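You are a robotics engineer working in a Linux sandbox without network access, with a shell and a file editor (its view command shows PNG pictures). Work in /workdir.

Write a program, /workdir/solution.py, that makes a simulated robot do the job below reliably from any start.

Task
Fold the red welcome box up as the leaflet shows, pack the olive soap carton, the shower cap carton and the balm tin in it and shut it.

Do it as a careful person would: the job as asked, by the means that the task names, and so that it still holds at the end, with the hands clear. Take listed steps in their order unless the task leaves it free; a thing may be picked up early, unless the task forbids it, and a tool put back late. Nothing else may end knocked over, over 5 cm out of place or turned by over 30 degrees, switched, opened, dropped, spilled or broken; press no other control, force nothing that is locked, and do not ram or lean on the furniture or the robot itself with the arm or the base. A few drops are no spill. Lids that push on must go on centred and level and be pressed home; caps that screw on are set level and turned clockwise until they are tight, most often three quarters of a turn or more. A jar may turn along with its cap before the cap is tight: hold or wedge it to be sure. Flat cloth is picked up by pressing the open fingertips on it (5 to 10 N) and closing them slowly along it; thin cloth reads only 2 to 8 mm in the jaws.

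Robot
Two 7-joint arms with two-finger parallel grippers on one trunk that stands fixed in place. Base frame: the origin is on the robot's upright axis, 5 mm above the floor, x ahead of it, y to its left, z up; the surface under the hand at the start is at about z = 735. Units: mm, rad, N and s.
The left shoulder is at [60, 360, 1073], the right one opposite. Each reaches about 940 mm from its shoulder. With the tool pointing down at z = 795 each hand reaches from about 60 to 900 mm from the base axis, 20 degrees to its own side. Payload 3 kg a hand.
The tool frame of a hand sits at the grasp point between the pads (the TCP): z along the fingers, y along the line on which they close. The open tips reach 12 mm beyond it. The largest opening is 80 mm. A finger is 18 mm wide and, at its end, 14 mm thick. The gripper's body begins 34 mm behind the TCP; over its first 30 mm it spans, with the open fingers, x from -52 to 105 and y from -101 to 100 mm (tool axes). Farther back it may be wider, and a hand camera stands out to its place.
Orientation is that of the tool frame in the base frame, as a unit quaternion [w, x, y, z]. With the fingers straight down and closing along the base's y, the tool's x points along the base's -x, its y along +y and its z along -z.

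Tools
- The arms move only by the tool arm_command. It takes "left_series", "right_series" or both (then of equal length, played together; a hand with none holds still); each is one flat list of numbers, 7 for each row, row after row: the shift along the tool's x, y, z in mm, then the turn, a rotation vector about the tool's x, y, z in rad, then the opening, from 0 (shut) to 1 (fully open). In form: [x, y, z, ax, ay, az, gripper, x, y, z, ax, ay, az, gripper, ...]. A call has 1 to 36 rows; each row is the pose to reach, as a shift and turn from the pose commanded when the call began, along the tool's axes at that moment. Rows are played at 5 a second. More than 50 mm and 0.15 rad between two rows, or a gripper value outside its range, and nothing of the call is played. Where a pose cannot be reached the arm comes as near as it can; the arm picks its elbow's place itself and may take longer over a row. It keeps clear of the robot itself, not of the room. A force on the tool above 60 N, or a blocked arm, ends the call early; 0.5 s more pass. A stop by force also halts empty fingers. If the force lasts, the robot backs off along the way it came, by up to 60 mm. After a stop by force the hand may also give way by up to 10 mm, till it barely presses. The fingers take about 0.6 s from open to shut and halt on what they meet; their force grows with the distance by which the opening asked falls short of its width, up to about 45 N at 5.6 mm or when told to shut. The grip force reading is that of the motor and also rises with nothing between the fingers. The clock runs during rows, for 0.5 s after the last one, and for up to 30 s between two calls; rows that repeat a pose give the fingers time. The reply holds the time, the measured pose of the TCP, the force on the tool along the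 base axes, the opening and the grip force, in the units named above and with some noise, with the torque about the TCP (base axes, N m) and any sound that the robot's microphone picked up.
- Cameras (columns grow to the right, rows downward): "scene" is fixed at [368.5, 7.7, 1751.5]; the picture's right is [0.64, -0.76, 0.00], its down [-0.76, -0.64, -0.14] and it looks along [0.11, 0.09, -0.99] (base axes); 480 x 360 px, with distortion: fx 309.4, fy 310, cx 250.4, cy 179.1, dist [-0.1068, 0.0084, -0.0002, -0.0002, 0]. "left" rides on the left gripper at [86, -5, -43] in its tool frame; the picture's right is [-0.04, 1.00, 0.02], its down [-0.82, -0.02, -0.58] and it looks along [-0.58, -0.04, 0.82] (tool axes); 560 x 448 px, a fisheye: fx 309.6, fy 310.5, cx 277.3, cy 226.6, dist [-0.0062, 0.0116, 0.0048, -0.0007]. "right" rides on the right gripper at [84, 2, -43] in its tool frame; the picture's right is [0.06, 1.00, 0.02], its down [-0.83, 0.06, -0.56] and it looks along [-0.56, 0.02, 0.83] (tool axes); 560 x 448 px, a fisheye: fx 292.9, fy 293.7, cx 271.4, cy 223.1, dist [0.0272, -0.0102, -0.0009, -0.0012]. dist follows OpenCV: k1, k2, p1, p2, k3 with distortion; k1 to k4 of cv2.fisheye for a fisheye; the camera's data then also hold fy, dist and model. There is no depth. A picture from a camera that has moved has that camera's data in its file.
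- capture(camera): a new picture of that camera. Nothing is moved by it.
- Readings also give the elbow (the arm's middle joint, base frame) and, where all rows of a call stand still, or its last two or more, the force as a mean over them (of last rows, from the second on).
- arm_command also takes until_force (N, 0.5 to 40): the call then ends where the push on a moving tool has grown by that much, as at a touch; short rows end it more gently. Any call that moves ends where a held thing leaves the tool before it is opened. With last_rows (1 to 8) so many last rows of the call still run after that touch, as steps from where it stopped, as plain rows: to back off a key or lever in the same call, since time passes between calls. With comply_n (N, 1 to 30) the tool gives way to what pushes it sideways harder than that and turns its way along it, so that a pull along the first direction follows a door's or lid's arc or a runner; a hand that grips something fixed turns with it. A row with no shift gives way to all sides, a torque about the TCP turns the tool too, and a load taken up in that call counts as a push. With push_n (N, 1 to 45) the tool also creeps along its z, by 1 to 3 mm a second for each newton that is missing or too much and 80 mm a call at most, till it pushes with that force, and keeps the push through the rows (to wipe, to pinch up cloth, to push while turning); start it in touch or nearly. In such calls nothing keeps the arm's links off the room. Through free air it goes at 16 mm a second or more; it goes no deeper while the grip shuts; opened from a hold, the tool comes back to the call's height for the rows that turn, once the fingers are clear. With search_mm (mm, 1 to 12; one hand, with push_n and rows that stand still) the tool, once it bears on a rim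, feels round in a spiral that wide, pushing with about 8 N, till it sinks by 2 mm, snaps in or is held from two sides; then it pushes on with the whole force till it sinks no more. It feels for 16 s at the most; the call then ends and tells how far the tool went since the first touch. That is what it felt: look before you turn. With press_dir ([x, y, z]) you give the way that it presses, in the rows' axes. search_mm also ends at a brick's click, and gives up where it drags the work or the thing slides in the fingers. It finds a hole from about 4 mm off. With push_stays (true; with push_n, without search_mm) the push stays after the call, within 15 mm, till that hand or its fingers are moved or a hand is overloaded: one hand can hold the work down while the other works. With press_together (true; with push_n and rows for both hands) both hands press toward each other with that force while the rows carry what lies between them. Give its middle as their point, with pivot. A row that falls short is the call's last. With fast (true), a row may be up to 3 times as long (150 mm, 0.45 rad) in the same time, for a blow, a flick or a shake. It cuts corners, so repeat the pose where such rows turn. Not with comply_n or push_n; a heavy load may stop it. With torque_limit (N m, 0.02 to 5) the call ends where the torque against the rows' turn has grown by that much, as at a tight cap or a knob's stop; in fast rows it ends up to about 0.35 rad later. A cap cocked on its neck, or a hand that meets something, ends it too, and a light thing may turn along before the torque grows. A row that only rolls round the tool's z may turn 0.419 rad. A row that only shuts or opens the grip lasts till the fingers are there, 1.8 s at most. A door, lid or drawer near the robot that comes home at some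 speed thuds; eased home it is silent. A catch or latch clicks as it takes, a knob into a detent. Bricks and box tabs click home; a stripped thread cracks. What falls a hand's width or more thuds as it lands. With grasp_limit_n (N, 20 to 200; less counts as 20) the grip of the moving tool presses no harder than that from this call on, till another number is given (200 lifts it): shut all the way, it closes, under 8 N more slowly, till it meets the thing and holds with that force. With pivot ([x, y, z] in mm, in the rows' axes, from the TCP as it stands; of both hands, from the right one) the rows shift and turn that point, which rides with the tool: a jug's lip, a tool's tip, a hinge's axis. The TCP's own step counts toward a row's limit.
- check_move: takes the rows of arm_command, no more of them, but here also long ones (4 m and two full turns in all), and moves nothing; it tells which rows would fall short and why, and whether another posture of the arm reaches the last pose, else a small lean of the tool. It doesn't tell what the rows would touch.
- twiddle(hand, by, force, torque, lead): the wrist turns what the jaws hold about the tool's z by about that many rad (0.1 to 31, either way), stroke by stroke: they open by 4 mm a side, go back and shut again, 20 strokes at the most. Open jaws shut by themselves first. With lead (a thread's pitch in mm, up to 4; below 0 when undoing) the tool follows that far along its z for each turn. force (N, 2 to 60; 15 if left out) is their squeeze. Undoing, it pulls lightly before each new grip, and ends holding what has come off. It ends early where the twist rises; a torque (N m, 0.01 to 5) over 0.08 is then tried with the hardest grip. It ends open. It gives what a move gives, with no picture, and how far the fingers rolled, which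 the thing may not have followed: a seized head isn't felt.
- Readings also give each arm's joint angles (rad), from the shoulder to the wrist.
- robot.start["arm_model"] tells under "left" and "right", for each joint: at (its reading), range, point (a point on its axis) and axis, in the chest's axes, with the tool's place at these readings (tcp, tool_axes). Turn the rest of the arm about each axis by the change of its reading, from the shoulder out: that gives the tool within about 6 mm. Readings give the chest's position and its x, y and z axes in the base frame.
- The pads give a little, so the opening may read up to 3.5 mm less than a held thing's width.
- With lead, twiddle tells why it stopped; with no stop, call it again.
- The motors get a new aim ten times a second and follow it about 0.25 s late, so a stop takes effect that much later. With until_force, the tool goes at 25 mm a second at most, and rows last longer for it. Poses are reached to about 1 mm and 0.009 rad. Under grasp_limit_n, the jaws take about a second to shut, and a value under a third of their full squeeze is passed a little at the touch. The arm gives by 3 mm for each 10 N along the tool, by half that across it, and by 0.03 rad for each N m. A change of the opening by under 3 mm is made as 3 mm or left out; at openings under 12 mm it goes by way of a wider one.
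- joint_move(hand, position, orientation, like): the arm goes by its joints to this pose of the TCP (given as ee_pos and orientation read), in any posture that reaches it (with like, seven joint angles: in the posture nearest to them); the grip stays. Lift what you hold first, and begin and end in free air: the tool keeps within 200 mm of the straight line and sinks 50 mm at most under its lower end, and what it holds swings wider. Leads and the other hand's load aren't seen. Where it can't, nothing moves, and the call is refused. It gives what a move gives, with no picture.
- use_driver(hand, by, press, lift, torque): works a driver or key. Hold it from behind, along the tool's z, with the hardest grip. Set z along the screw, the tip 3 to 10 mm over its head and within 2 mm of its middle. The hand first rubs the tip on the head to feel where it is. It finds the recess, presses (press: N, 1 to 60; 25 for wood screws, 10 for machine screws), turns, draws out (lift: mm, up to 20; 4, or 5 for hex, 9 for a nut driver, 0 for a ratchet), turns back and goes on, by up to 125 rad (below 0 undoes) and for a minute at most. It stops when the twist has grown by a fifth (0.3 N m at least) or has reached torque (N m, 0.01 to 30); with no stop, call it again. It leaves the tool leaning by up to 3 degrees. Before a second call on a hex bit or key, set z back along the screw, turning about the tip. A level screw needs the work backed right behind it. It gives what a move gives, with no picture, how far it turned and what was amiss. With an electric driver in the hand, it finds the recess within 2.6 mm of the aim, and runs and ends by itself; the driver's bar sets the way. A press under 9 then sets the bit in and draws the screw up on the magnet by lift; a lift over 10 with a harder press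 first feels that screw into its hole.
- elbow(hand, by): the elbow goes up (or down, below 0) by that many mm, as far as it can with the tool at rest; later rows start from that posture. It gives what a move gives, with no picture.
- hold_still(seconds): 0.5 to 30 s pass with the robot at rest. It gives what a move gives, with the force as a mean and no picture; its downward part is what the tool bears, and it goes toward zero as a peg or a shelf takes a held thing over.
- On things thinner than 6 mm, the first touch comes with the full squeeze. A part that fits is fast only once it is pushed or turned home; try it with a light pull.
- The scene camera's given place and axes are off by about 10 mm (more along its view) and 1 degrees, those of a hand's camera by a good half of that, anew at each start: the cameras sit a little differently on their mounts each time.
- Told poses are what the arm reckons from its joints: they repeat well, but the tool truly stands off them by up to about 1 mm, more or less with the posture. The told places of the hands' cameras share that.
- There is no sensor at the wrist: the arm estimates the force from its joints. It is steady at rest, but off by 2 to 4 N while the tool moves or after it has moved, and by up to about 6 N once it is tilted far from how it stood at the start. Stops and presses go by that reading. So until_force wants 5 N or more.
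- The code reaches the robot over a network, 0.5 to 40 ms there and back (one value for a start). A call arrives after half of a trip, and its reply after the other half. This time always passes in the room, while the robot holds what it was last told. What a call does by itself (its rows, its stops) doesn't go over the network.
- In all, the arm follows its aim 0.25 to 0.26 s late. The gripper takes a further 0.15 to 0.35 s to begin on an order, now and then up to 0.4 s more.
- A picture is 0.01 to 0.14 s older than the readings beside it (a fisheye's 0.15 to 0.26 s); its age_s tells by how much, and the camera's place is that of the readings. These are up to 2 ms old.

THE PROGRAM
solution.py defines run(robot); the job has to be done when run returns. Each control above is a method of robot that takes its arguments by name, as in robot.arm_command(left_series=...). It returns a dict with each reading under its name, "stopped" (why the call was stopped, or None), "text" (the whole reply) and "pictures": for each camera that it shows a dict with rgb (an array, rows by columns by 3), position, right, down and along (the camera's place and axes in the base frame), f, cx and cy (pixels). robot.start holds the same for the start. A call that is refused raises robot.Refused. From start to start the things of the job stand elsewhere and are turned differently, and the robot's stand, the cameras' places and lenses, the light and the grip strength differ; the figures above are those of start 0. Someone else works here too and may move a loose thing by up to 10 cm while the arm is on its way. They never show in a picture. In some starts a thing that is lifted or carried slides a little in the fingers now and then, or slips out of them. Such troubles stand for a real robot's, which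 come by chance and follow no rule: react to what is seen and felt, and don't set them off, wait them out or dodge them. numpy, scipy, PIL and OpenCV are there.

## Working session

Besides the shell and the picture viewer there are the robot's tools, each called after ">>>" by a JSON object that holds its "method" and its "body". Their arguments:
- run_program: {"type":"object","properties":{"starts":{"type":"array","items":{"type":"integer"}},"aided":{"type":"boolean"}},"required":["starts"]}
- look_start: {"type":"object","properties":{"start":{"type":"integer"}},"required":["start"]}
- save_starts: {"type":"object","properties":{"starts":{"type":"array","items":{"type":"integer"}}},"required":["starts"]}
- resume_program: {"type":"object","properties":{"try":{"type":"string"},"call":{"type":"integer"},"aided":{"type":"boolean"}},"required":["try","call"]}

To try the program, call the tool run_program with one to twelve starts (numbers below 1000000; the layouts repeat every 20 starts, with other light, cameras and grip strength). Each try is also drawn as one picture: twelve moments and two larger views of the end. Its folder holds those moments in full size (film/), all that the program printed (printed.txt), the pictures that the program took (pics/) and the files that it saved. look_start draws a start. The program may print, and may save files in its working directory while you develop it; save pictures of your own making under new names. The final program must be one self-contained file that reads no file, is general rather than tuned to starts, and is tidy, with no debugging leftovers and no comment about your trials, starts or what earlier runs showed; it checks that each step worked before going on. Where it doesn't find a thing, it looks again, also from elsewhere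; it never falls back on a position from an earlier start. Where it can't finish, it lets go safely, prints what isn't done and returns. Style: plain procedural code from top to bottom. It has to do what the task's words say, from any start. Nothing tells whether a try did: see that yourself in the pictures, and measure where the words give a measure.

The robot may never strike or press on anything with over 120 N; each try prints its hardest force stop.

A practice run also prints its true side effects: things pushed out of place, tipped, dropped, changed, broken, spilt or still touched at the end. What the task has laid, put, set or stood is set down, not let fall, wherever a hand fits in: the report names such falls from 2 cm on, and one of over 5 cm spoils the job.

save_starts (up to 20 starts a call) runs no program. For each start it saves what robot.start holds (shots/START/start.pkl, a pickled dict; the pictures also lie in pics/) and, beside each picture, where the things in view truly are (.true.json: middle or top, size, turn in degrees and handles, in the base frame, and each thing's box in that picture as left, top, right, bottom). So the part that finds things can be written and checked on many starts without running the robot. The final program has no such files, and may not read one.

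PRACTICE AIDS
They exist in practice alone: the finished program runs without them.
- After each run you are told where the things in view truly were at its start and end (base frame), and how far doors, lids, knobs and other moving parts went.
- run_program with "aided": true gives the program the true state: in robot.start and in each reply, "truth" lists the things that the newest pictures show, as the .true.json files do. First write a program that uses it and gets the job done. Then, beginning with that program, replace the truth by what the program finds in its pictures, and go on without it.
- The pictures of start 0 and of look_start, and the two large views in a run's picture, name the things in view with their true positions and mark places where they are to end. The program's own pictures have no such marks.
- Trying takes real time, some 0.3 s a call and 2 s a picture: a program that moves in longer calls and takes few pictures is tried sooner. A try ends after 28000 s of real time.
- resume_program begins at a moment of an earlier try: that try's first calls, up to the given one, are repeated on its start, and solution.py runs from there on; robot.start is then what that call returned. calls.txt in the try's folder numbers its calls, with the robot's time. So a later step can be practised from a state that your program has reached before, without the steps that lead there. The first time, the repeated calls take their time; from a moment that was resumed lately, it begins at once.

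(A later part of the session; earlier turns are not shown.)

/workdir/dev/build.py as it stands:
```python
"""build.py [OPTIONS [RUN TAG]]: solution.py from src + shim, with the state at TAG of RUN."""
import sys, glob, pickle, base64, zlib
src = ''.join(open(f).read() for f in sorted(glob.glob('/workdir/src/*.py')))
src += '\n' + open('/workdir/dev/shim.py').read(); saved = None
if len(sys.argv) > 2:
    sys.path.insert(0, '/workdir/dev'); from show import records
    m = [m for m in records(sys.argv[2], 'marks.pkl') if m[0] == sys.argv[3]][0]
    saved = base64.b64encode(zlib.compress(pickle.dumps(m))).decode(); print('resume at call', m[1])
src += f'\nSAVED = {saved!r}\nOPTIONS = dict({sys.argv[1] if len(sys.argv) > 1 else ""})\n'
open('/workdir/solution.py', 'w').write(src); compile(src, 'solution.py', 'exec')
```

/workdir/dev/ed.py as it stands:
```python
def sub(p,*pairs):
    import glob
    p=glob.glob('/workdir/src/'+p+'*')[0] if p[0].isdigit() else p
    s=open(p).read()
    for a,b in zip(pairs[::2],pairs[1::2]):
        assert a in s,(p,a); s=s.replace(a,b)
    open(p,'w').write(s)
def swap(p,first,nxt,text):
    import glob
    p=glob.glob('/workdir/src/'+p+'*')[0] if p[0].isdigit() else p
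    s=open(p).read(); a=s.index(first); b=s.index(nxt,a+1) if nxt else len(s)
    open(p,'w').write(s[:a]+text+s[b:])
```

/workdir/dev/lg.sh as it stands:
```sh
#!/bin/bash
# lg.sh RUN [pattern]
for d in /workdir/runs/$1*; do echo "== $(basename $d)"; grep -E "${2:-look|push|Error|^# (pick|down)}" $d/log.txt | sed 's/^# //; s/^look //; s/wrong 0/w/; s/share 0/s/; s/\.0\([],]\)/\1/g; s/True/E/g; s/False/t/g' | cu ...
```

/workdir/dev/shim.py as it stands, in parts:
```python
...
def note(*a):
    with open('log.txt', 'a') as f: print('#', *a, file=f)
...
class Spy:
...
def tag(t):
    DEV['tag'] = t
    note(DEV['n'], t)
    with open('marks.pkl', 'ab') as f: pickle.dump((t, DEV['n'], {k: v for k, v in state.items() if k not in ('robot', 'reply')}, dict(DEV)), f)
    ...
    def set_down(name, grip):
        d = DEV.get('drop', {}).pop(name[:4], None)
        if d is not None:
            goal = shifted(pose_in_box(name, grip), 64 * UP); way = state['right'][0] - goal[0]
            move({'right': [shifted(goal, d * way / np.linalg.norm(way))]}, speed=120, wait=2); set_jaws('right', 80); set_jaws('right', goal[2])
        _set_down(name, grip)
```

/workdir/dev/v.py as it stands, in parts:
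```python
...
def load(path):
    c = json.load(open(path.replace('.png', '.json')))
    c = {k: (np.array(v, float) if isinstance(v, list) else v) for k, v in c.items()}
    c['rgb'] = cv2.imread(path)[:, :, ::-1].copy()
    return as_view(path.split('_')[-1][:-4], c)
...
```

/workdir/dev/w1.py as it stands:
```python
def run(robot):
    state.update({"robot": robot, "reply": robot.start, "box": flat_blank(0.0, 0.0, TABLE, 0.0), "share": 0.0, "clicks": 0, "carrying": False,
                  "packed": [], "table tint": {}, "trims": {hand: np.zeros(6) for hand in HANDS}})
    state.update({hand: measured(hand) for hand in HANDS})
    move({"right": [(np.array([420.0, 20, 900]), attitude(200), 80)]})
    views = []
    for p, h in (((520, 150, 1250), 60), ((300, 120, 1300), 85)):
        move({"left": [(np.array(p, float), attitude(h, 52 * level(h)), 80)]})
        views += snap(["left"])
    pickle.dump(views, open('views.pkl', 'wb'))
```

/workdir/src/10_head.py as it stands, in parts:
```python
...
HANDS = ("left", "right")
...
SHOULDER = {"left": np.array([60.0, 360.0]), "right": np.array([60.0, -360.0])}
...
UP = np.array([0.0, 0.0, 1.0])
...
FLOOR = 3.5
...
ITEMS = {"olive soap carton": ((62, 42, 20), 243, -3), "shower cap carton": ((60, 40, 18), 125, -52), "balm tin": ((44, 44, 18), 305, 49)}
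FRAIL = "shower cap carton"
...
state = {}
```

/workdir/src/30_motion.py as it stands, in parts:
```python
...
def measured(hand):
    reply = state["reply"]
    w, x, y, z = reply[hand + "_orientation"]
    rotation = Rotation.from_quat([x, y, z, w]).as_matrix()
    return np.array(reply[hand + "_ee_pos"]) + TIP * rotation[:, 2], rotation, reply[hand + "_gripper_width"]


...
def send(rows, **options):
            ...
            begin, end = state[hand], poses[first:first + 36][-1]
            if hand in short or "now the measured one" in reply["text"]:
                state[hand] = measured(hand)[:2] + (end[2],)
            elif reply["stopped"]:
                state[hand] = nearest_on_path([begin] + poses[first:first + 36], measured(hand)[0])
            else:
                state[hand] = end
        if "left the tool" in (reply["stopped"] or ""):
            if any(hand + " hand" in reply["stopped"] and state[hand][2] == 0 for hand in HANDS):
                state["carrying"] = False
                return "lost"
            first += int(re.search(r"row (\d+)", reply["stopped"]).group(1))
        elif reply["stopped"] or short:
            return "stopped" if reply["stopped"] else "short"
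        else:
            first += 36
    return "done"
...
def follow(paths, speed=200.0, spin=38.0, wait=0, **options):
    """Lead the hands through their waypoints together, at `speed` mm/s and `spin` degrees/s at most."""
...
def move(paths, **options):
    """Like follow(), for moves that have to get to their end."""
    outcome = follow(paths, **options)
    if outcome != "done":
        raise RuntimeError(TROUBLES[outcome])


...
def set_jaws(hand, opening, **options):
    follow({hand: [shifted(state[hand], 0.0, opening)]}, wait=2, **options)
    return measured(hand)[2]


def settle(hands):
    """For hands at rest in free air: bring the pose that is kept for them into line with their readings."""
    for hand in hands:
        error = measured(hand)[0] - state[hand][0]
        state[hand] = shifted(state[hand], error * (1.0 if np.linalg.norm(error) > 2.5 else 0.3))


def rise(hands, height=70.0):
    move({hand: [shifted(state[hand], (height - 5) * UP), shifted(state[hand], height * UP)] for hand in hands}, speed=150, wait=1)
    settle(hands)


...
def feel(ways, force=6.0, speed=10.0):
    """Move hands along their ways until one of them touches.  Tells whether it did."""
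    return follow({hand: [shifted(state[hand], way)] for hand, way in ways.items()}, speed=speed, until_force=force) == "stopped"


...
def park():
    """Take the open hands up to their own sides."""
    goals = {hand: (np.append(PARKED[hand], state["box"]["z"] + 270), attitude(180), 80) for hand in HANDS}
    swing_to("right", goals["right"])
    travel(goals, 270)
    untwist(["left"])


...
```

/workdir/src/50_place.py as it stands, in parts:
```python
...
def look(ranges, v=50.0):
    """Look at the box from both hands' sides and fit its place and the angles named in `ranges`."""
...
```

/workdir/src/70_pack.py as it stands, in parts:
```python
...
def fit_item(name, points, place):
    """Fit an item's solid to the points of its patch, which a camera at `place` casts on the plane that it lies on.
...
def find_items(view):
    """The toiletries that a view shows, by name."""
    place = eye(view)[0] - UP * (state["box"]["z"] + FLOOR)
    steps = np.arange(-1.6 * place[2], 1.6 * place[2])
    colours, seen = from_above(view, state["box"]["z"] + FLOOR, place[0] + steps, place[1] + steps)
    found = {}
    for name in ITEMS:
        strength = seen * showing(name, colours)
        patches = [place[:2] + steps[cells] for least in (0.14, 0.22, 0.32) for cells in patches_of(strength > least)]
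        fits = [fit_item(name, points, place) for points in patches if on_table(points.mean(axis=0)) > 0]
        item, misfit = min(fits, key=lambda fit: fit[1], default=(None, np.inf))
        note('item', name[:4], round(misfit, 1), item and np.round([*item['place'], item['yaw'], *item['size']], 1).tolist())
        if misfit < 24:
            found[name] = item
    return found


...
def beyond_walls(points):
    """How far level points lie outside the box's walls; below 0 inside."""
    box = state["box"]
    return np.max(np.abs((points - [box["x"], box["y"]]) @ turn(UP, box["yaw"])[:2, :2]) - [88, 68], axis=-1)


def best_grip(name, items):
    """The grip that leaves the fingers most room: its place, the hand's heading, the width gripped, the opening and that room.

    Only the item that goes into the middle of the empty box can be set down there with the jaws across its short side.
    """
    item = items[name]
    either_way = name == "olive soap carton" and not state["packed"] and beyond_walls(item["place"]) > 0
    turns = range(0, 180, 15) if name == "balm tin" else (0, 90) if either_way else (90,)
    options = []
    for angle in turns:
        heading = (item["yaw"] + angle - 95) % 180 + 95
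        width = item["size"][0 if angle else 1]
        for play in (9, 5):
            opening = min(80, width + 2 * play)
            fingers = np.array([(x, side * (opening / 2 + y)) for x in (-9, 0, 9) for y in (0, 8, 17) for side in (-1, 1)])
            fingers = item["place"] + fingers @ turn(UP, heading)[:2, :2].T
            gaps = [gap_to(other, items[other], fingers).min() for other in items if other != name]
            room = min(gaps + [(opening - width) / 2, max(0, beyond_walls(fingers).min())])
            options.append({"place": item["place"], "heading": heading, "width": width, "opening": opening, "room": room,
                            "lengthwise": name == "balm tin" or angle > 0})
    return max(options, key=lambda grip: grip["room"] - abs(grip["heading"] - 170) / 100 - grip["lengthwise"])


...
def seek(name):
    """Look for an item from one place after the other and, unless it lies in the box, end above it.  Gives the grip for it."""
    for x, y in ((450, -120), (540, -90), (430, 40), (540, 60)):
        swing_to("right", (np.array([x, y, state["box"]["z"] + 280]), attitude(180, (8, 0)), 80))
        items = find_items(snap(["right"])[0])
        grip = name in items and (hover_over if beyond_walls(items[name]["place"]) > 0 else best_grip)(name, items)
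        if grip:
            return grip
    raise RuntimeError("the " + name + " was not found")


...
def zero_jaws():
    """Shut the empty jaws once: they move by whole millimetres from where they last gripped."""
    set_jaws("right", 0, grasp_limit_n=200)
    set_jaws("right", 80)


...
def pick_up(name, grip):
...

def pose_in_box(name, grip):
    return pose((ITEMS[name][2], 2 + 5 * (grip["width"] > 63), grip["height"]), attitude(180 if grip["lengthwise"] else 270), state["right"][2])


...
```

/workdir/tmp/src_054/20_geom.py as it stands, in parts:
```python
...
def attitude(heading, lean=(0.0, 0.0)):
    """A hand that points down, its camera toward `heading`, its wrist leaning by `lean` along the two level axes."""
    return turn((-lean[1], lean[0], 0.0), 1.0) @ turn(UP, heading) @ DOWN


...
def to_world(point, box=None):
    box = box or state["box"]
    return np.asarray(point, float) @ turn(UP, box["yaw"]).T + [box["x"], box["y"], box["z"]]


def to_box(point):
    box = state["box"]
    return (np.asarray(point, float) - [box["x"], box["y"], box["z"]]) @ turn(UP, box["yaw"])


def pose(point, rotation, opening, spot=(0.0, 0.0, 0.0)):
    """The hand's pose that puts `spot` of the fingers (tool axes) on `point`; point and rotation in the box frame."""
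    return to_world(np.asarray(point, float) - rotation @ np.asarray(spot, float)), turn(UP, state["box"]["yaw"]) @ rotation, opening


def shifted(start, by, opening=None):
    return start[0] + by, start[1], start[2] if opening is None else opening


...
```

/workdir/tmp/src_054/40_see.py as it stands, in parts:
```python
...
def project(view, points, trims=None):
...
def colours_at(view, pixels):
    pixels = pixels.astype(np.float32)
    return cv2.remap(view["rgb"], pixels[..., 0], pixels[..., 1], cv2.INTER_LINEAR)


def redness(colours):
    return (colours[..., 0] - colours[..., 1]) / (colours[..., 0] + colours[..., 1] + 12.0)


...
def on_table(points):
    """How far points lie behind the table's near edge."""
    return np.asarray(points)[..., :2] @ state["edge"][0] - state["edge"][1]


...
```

View /workdir/runs/064_start53/film.png

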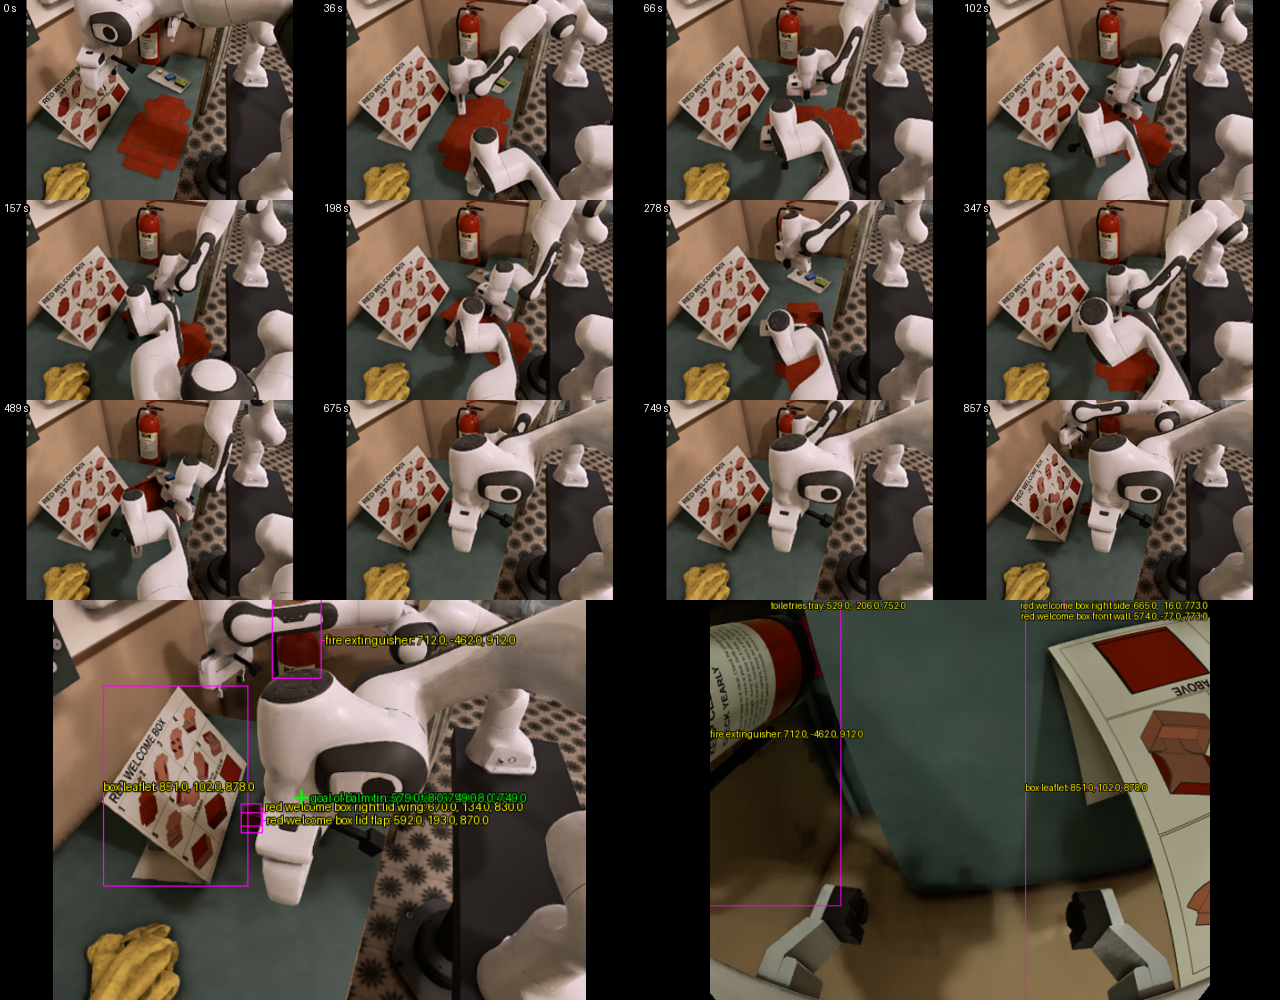

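```bash
cd /workdir && ls runs/064_start53/pics | tail -50 | grep png | tr '\n' ' '; cat dev/shim.py | cut -c1-260
```

```text
350_right.png 356_right.png 362_right.png 365_right.png 370_right.png 373_right.png 378_right.png 381_right.png 386_right.png 398_left.png 399_right.png 406_right.png 409_right.png 428_left.png 429_right.png 436_right.png 440_right.png 443_right.png 446_right.png 453_left.png 454_right.png 461_right.png 465_right.png 468_right.png 471_right.png # ---------------------------------------------------------------- development aids
import pickle, time, json
TRUE = {'side+':'right side','side-':'left side','front ear+':'right front ear','front ear-':'left front ear','back ear+':'right back ear','back ear-':'left back ear','front wall':'front wall','wall top':'wall top','inner wall':'inner wall','back wall':'back w
ABBR = dict(zip(TRUE, 'S+ S- FE+ FE- BE+ BE- FW WT IW BW LID W+ W- FL'.split()))
DEV = {'truth': {}, 'live': {}, 'n': 0, 'tag': '', 'chunk': 36}
def note(*a):
    with open('log.txt', 'a') as f: print('#', *a, file=f)
def true_box():
    T = DEV['live']; b = T.get('red welcome box') or DEV['truth']['red welcome box']
    box = dict(x=b['centre'][0], y=b['centre'][1], z=DEV['z'], yaw=b['yaw'], tipped=0.0)
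    for k, n in TRUE.items(): box[k] = DEV['truth'].get('red welcome box ' + n, {'now': 0.0})['now']
    def res(p):
        F = panel_frames(dict(box, x=p[0], y=p[1], yaw=p[2], tipped=p[3])); r = list(F['base'][1] - b['centre']) + [0.3 * wrap(p[2] - b['yaw']), 0.3 * (p[3] - b['tilt'])]
        for k, n in TRUE.items():
            t = T.get('red welcome box ' + n)
            if t:
                _, c, w, _ = PANELS[k]; R, s = F[k]
                d = R.T @ (np.array(t['pivot']) - s) - [c[0], c[1], 0]
                r += [d @ [w[0], w[1], 0], d[2]] if ('ear' in k or 'wing' in k) else list(d)
        return r
    p = least_squares(res, [box['x'], box['y'], box['yaw'], b['tilt']]).x
    return dict(box, x=p[0], y=p[1], yaw=p[2], tipped=p[3])
def take_truth(r):
    if 'truth' in r:
        DEV['live'] = {t['name']: t for t in r['truth']}; DEV['truth'].update(DEV['live'])
        if 'z' not in DEV and 'red welcome box' in DEV['truth']: DEV['z'] = DEV['truth']['red welcome box']['foot_top_z'][0]
class Spy:
    def __init__(self, robot):
        self.robot = robot; self.start = robot.start; self.Refused = robot.Refused; take_truth(robot.start)
    def __getattr__(self, name):
        def call(**kw):
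            r = getattr(self.robot, name)(**kw); DEV['n'] += 1; take_truth(r)
            rec = {k: v for k, v in r.items() if k != 'pictures'}
            rec.update(call=name, n=DEV['n'], tag=DEV['tag'], kw={k: (len(v) // 7 if k.endswith('series') else v) for k, v in kw.items()}, box=dict(state.get('box') or {}))
            with open('log.pkl', 'ab') as f: pickle.dump(rec, f)
            return r
        return call
def tag(t):
    DEV['tag'] = t
    note(DEV['n'], t)
    with open('marks.pkl', 'ab') as f: pickle.dump((t, DEV['n'], {k: v for k, v in state.items() if k not in ('robot', 'reply')}, dict(DEV)), f)
_send = send
def send(rows, **options):
    c = DEV['chunk']; n = len(next(iter(rows.values())))
    if options or c >= 36: return _send(rows, **options)
    for i in range(0, n, c):
        out = _send({h: p[i:i + c] for h, p in rows.items()})
        if out != 'done': break
    return out
def true_room():
    free = np.ones((MAP_X.size, MAP_Y.size), np.uint8)
    for n, t in DEV['truth'].items():
        if 'welcome box' in n or 'size' not in t or 'centre' not in t or t['foot_top_z'][1] < DEV['z'] + 5: continue
        P = np.array([(a * t['size'][0] / 2, b * t['size'][1] / 2, 0) for a, b in ((1, 1), (-1, 1), (-1, -1), (1, -1))]) @ turn(UP, t['yaw']).T + t['centre']
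        cv2.fillPoly(free, [np.round(np.stack([P[:, 1] - MAP_Y[0], P[:, 0] - MAP_X[0]], 1) / CELL).astype(np.int32)], 0)
    state['room'] = (ndimage.distance_transform_edt(free) - ndimage.distance_transform_edt(1 - free)) * CELL
    t = DEV['truth']['box leaflet']; n = level(t['yaw'] + 90)[:2]
    state['edge'] = (n, n @ t['centre'][:2] - 96 - 385)
def begin(robot, steps):
    import zlib, base64
    state.update(robot=Spy(robot))
    if SAVED:
        m = pickle.loads(zlib.decompress(base64.b64decode(SAVED))); state.update(m[2]); DEV.update(m[3]); take_truth(robot.start); DEV['chunk'] = 36; DEV['fails'] = 0
        steps = steps[[s[1].__name__ for s in steps].index(m[0].strip('+').split()[0]):]
    DEV.update(OPTIONS)
    if 'until' in OPTIONS: steps = steps[:[s[1].__name__ for s in steps].index(OPTIONS['until']) + 1]
    return steps
def failed():
    import traceback
    note(traceback.format_exc(limit=-4)); DEV['fails'] = DEV.get('fails', 0) + 1
    if DEV['fails'] > OPTIONS.get('tolerate', 0): raise SystemExit
def seen(views, box, ranges, rough, wrong, fits):
    t = true_box() if 'red welcome box' in DEV['truth'] else state['box']
    with open('looks.pkl', 'ab') as f: pickle.dump((DEV['tag'], [dict(v, rgb=v['rgb'].astype(np.uint8)) for v in views], box, ranges, t, state['trims']), f)
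    note('look', DEV['tag'], f'wrong {wrong:.3f} share {fits[0][1]:.2f} {fits[1][1]:.2f}', ' '.join(f"{ABBR.get(k, k)}={t[k]:.0f}({wrap(box[k] - t[k]):+.0f},{wrap(state['box'][k] - t[k]):+.0f})".replace('(+0,+0)', '').replace('-0', '0').replace('+0', '0') for 
def compare():
    if 'red welcome box' not in DEV['truth']: return
    t = true_box(); b = state['box']
    print('cmp', DEV['tag'], ' '.join(f"{ABBR.get(k, k)}={t[k]:.0f}{wrap(b[k] - t[k]):+.1f}" for k in t if abs(t[k]) > 1 or abs(b[k] - t[k]) > 1))
def keep(name, value):
    DEV['kept'] = (name, value); t = DEV['tag']; tag(t + ' ' + name); DEV['tag'] = t; DEV['kept'] = None
def resumed(name):
    k = DEV.get('kept'); DEV['kept'] = None
    return k[1] if k and k[0] == name else None
if 'set_down' in globals():
    _set_down = set_down
    def set_down(name, grip):
        d = DEV.get('drop', {}).pop(name[:4], None)
        if d is not None:
            goal = shifted(pose_in_box(name, grip), 64 * UP); way = state['right'][0] - goal[0]
            move({'right': [shifted(goal, d * way / np.linalg.norm(way))]}, speed=120, wait=2); set_jaws('right', 80); set_jaws('right', goal[2])
        _set_down(name, grip)
```

```bash
cd /workdir && python3 - <<'E'
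import sys; sys.path.insert(0,'dev')
from ed import *
sub('30', '''            if any(hand + " hand" in reply["stopped"] and state[hand][2] == 0 for hand in HANDS):''', '''            if state["carrying"] or any(hand + " hand" in reply["stopped"] and state[hand][2] == 0 for hand in HANDS):''')
sub('70', '''        fits = [fit_item(name, points, place) for points in patches if on_table(points.mean(axis=0)) > 0]''',
'''        fits = [fit_item(name, points, place) for points in patches if on_table(points).mean() > 0 and np.linalg.norm(points.mean(axis=0) - SHOULDER["right"]) < 790]''')
s=open('dev/shim.py').read()
s=s.replace("set_jaws('right', 80); set_jaws('right', goal[2])","set_jaws('right', 80); state['carrying'] = False; raise RuntimeError('injected slip')")
open('dev/shim.py','w').write(s)
E
python3 - <<'E'
import json,glob,numpy as np
d=[]
for f in sorted(glob.glob('/workdir/shots/*/pics/*.true.json')+glob.glob('/workdir/shots/*/*.true.json')):
    t=json.load(open(f)); t=t if isinstance(t,list) else t.get('things',t)
    for o in t:
        if o['name'] in('olive soap carton','shower cap carton','balm tin'):
            c=o.get('centre') or o.get('middle'); d.append(round(np.hypot(c[0]-60,c[1]+360)))
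print(len(d),sorted(set(d))[-12:])
E
python3 dev/build.py "tolerate=8,drop=dict(oliv=26,show=14)" 063_start53 'pack oliv'
```

```text
360 [597, 605, 614, 624, 625, 630, 640, 642, 649, 673, 701, 718]
resume at call 262
```

>>> {"method": "resume_program", "body": {"try": "063_start53", "call": 262, "aided": true}}

```text
start 53: the program ran to its end; ended at 909 s after 177 calls; force stops 0; side effects: wb soap was dropped, not set down; olive soap carton was let fall 5 cm into its place; shower cap carton was let fall 4 cm into its place; picture: runs/065_start53/film.png
truly, at the start (base frame, mm): red welcome box middle [508.0, 214.0, 747.0], turned 174.0 degrees; olive soap carton middle [447.0, -182.0, 760.0], turned -23.0 degrees; red welcome box inside top [508.0, 212.0, 749.0], turned 174.0 degrees; shower cap carton middle [521.0, -225.0, 759.0], turned -133.0 degrees; balm tin middle [595.0, -259.0, 759.0], turned -77.0 degrees; toiletries tray middle [529.0, -206.0, 752.0], turned -113.0 degrees; fire extinguisher middle [712.0, -462.0, 912.0], turned 176.0 degrees; box leaflet middle [844.0, 133.0, 878.0], turned -94.0 degrees; red welcome box left side middle [619.0, 201.0, 747.0], turned to -0.0 degrees (shut 90.0, open 0.0); red welcome box left front ear middle [629.0, 293.0, 747.0], turned to -0.0 degrees (shut 90.0, open 0.0); red welcome box lid flap middle [479.0, -46.0, 747.0], turned to 0.0 degrees (shut 90.0, open 0.0); red welcome box left back ear middle [609.0, 110.0, 747.0], turned to 0.0 degrees (shut 90.0, open 0.0); red welcome box front wall middle [518.0, 305.0, 747.0], turned to -0.0 degrees (shut 90.0, open 0.0); red welcome box wall top middle [521.0, 334.0, 747.0], turned to -0.0 degrees (shut 90.0, open 0.0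); red welcome box inner wall middle [524.0, 362.0, 747.0], turned to -0.0 degrees (shut 90.0, open 0.0); red welcome box back wall middle [498.0, 122.0, 747.0], turned to -0.0 degrees (shut 90.0, open 0.0)
truly, at the end (base frame, mm): red welcome box right back ear middle [637.0, 40.0, 773.0], turned to 89.5 degrees (shut 90.0, open 0.0); red welcome box left lid wing middle [497.0, -21.0, 778.0], turned to 87.9 degrees (shut 90.0, open 0.0); red welcome box left side middle [493.0, -25.0, 773.0], turned to 89.5 degrees (shut 90.0, open 0.0); red welcome box wall top middle [581.0, -88.0, 798.0], turned to 89.1 degrees (shut 90.0, open 0.0); red welcome box right lid wing middle [662.0, -19.0, 778.0], turned to 89.9 degrees (shut 90.0, open 0.0); box leaflet middle [844.0, 133.0, 878.0], turned -94.0 degrees; red welcome box right side middle [666.0, -23.0, 773.0], turned to 90.4 degrees (shut 90.0, open 0.0); red welcome box back wall middle [579.0, 43.0, 773.0], turned to 87.6 degrees (shut 90.0, open 0.0); red welcome box lid middle [580.0, -17.0, 797.0], turned to 93.7 degrees (shut 90.0, open 0.0); red welcome box front wall middle [581.0, -91.0, 773.0], turned to 89.4 degrees (shut 90.0, open 0.0); red welcome box lid flap middle [580.0, -80.0, 774.0], turned to 86.0 degrees (shut 90.0, open 0.0); red welcome box inner wall middle [581.0, -84.0, 773.0], turned to 90.1 degrees (shut 90.0, open 0.0); toiletries tray middle [529.0, -206.0, 752.0], turned -113.0 degrees; fire extinguisher middle [712.0, -462.0, 912.0], turned 176.0 degrees
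truly, parts that move: red welcome box left side turns from 90 (shut) to 0 (open) degrees: -0 at the start, -0 to 89.5 on the way, 89.5 at the end; red welcome box left front ear turns from 90 (shut) to 0 (open) degrees: -0 at the start, -0 to 89.6 on the way, 89.6 at the end; red welcome box lid flap turns from 90 (shut) to 0 (open) degrees: 0 at the start, 0 to 109 on the way, 86 at the end; red welcome box left back ear turns from 90 (shut) to 0 (open) degrees: 0 at the start, 0 to 90 on the way, 89.5 at the end; red welcome box front wall turns from 90 (shut) to 0 (open) degrees: -0 at the start, -0 to 89.7 on the way, 89.4 at the end; red welcome box wall top turns from 90 (shut) to 0 (open) degrees: -0 at the start, -0 to 89.1 on the way, 89.1 at the end; red welcome box inner wall turns from 90 (shut) to 0 (open) degrees: -0 at the start, -0 to 90.2 on the way, 90.1 at the end; red welcome box back wall turns from 90 (shut) to 0 (open) degrees: -0 at the start, -0 to 90.5 on the way, 87.6 at the end
Trouble when trying to pack the toiletries: injected slip
Not yet done: pack the toiletries
Trouble when trying to pack the toiletries: injected slip
Not yet done: pack the toiletries
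```

```bash
cd /workdir && bash dev/lg.sh 065 '^# |Error' | grep -v inhand | head -70
```

```text
== 065_start53
262 pack
262 pack oliv
item oliv 6.4 [446.3, -182.1, 156.9, 66.5, 43.7, 20.2]
item show 6.9 [521.1, -226.4, 46.9, 59.7, 38.9, 17.8]
item balm 4.5 [596, -261, -39114.3, 41.4, 41.4, 17.9]
item oliv 10.5 [446.2, -181.6, 156.3, 65.7, 44.6, 20.5]
item show 13.4 [521.8, -225.7, 47.9, 58.7, 38.9, 16.9]
item balm 23.4 [595.7, -259.5, -133804, 40.8, 40.8, 17.2]
pick {'place': [446.2, -181.6], 'heading': 156.3, 'width': 44.6, 'opening': 62.6, 'room': 9, 'height': 11.6}
Traceback (most recent call last):
RuntimeError: injected slip
pack oliv w.105 s.84 0.84 x=575(0,0) y=-29(-1,-1) yaw=0(0,0) BW=36
NoneType: None
290 pack+
290 pack oliv
item oliv 2.6 [556.2, -47.3, 88.6, 65.1, 42.2, 20]
item show 7.2 [521.6, -226.5, 46.9, 59.5, 38.7, 17.8]
item balm 4.5 [596.1, -261, 11746.3, 41.4, 41.4, 17.9]
pack oliv w.107 s.82 0.82 x=578(-3,0) y=-27(-3,-1) yaw=0(0,0) BW=36(0,0)
lies oliv [0.86 0.62]
306 pack show
item oliv 7.0 [559.8, -44.7, 89.5, 64.6, 41.4, 19.6]
item show 5.9 [521.1, -226.7, 46.8, 59.6, 38.8, 17.8]
item balm 5.1 [595.7, -261, 170854.7, 41.3, 41.3, 17.9]
item oliv 135.3 [568.7, -351.2, 29.6, 49.2, 37.3, 17.8]
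item show 2.5 [520.8, -224.6, 46.8, 59.8, 38.7, 17.8]
item balm 2.7 [596.2, -259.1, -164442.2, 42.4, 42.4, 17.9]
pick {'place': [520.8, -224.6], 'heading': 136.8, 'width': 59.8, 'opening': 77.8, 'room': 9, 'height': 12.4}
Traceback (most recent call last):
RuntimeError: injected slip
pack show w.133 s.82 0.82 x=578(0,-1) y=-27(-1,-1) yaw=0(0,0) BW=36(0,0)
lies oliv [0.84 0.62]
NoneType: None
362 pack++
362 pack show
item oliv 28.8 [563.5, -45.3, 89, 63.5, 36.8, 19]
item show 24.3 [522.9, -38.4, 93.1, 58, 17.4, 36.7]
item balm 4.4 [596.2, -261.2, -140282.8, 41.4, 41.4, 17.9]
item oliv 14.3 [561.3, -46.5, 88.8, 66.6, 39.2, 19.9]
item show 30.0 [523.9, -37.8, 90.3, 59.5, 34.4, 17.9]
item balm 4.7 [596, -261.3, 316273.6, 41.5, 41.5, 17.9]
item oliv 39.8 [564.3, -47.7, 89.7, 65, 36.1, 18.6]
item show 31.9 [524.9, -40.9, 86.5, 58.8, 16.6, 33.9]
item balm 5.7 [596.7, -262.5, 5935, 41.5, 41.5, 17.6]
item oliv 21.3 [560.9, -47.1, 87.8, 65.1, 40.9, 19.5]
item show 22.3 [522.5, -42.4, 89.3, 61.6, 35.1, 18.1]
item balm 6.2 [596.1, -262.6, -51886.2, 42.2, 42.2, 17.7]
pack show w.132 s.82 0.82 x=580(-2,0) y=-20(-8,-1) yaw=0(0,0) BW=36(0,0)
lies oliv [0.86 0.62]
lies show [0.71 1.  ]
387 pack balm
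item oliv 21.8 [562.8, -38.3, 87.8, 64, 39.6, 19.5]
item show 32.7 [524.1, -32.1, 93.2, 56.9, 17.2, 35.6]
item balm 3.6 [596.1, -261.1, 31305.7, 41.6, 41.6, 17.9]
item oliv 114.6 [590.8, -350.1, 90.5, 43.8, 30.1, 17.2]
item show inf None
item balm 3.3 [595.5, -259.6, -3210.6, 41.8, 41.8, 17.9]
pick {'place': [595.5, -259.6], 'heading': 164.4, 'width': 41.8, 'opening': 59.8, 'room': 9, 'height': 11.8}
down [49.50062012  1.60943876 11.03220452] 39.1
pack balm w.132 s.82 0.82 x=580(0,0) y=-20(-1,-1) yaw=0(0,0) BW=36(0,0)
lies oliv [0.86 0.62]
lies show [0.75 1.  ]
lies balm [1.   0.96]
413 shut
shut w.053 s.89 0.89 x=580(-1,0) y=-24(+3,-1) yaw=1(-1,0) BW=88 LID=94(-3,-2)
439 end
```

```bash
cd /workdir && python3 - <<'E'
import sys; sys.path.insert(0,'dev')
from ed import *
swap('70','def pose_in_box',None,'''def set_down(name, grip):
    """Carry the held item over its place in the box, lower it till it stands and let it go."""
    place = state["packed"][name] = np.array([ITEMS[name][2], 7 if grip["width"] > 63 else 2, 0])
    low = pose(place + grip["height"] * UP, attitude(180 if grip["lengthwise"] else 270), state["right"][2])
    move({"right": [shifted(low, 64 * UP)]}, speed=120, wait=2)
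    settle(["right"])
    if follow({"right": [shifted(low, 26 * UP)]}, speed=25, until_force=7) == "done":
        feel({"right": -(27 if name == FRAIL else 30) * UP}, speed=8)
    note('down', to_box(measured("right")[0]).round(1), measured("right")[2])
    set_jaws("right", min(80, measured("right")[2] + 8))
    state["carrying"] = False
    rise(["right"], 100)


def lies_at(name, place):
    """Whether the newest look at the box shows something lighter than its red floor at the item's place."""
    top = to_world(np.mgrid[-12:13:4, -14:15:4, :1].T[0] + place + (FLOOR + ITEMS[name][0][2]) * UP)
    colours = np.array([colours_at(view, project(view, top)) for view in state["views"]])
    note('lies', name[:4], np.mean((redness(colours) < 0.25) & (colours[..., 1] > 20), axis=(1, 2)).round(2))
    return np.mean((redness(colours) < 0.25) & (colours[..., 1] > 20)) > 0.55


def all_are_packed():
    look({"back wall": (0, 70)}, 80)
    state["packed"] = {name: place for name, place in state["packed"].items() if lies_at(name, place)}
    return len(state["packed"]) == len(ITEMS)


def pack():
    """Pack the items in their order; one that a neighbour leaves no room to grip waits till the others are in."""
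    put_off = []
    for _ in range(7):
        name = min((name for name in ITEMS if name not in state["packed"]), key=put_off.count)
        tag('pack ' + name[:4])
        park()
        zero_jaws()
        grip = seek(name)
        if is_inside(grip["place"]):
            state["packed"][name] = to_box(np.append(grip["place"], state["box"]["z"]))
        elif grip["room"] < 1 and name not in put_off:
            put_off.append(name)
        elif pick_up(name, grip):
            set_down(name, grip)
        if len(state["packed"]) == len(ITEMS) or all_are_packed():
            break
''')
sub('70','''def best_grip(name, items):''','''def is_inside(place):
    return beyond_walls(place) < -15


def best_grip(name, items):''',
''' and not state["packed"] and beyond_walls(item["place"]) > 0''',''' and not state["packed"]''',
'''(hover_over if beyond_walls(items[name]["place"]) > 0 else best_grip)''','''(best_grip if is_inside(items[name]["place"]) else hover_over)''')
sub('90','"packed": []','"packed": {}')
E
cat dev/ed.py dev/build.py | cut -c1-200; python3 dev/build.py "tolerate=8"
```

```text
def sub(p,*pairs):
    import glob
    p=glob.glob('/workdir/src/'+p+'*')[0] if p[0].isdigit() else p
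    s=open(p).read()
    for a,b in zip(pairs[::2],pairs[1::2]):
        assert a in s,(p,a); s=s.replace(a,b)
    open(p,'w').write(s)
def swap(p,first,nxt,text):
    import glob
    p=glob.glob('/workdir/src/'+p+'*')[0] if p[0].isdigit() else p
    s=open(p).read(); a=s.index(first); b=s.index(nxt,a+1) if nxt else len(s)
    open(p,'w').write(s[:a]+text+s[b:])
"""build.py [OPTIONS [RUN TAG]]: solution.py from src + shim, with the state at TAG of RUN."""
import sys, glob, pickle, base64, zlib
src = ''.join(open(f).read() for f in sorted(glob.glob('/workdir/src/*.py')))
src += '\n' + open('/workdir/dev/shim.py').read(); saved = None
if len(sys.argv) > 2:
    sys.path.insert(0, '/workdir/dev'); from show import records
    m = [m for m in records(sys.argv[2], 'marks.pkl') if m[0] == sys.argv[3]][0]
    saved = base64.b64encode(zlib.compress(pickle.dumps(m))).decode(); print('resume at call', m[1])
src += f'\nSAVED = {saved!r}\nOPTIONS = dict({sys.argv[1] if len(sys.argv) > 1 else ""})\n'
open('/workdir/solution.py', 'w').write(src); compile(src, 'solution.py', 'exec')
```

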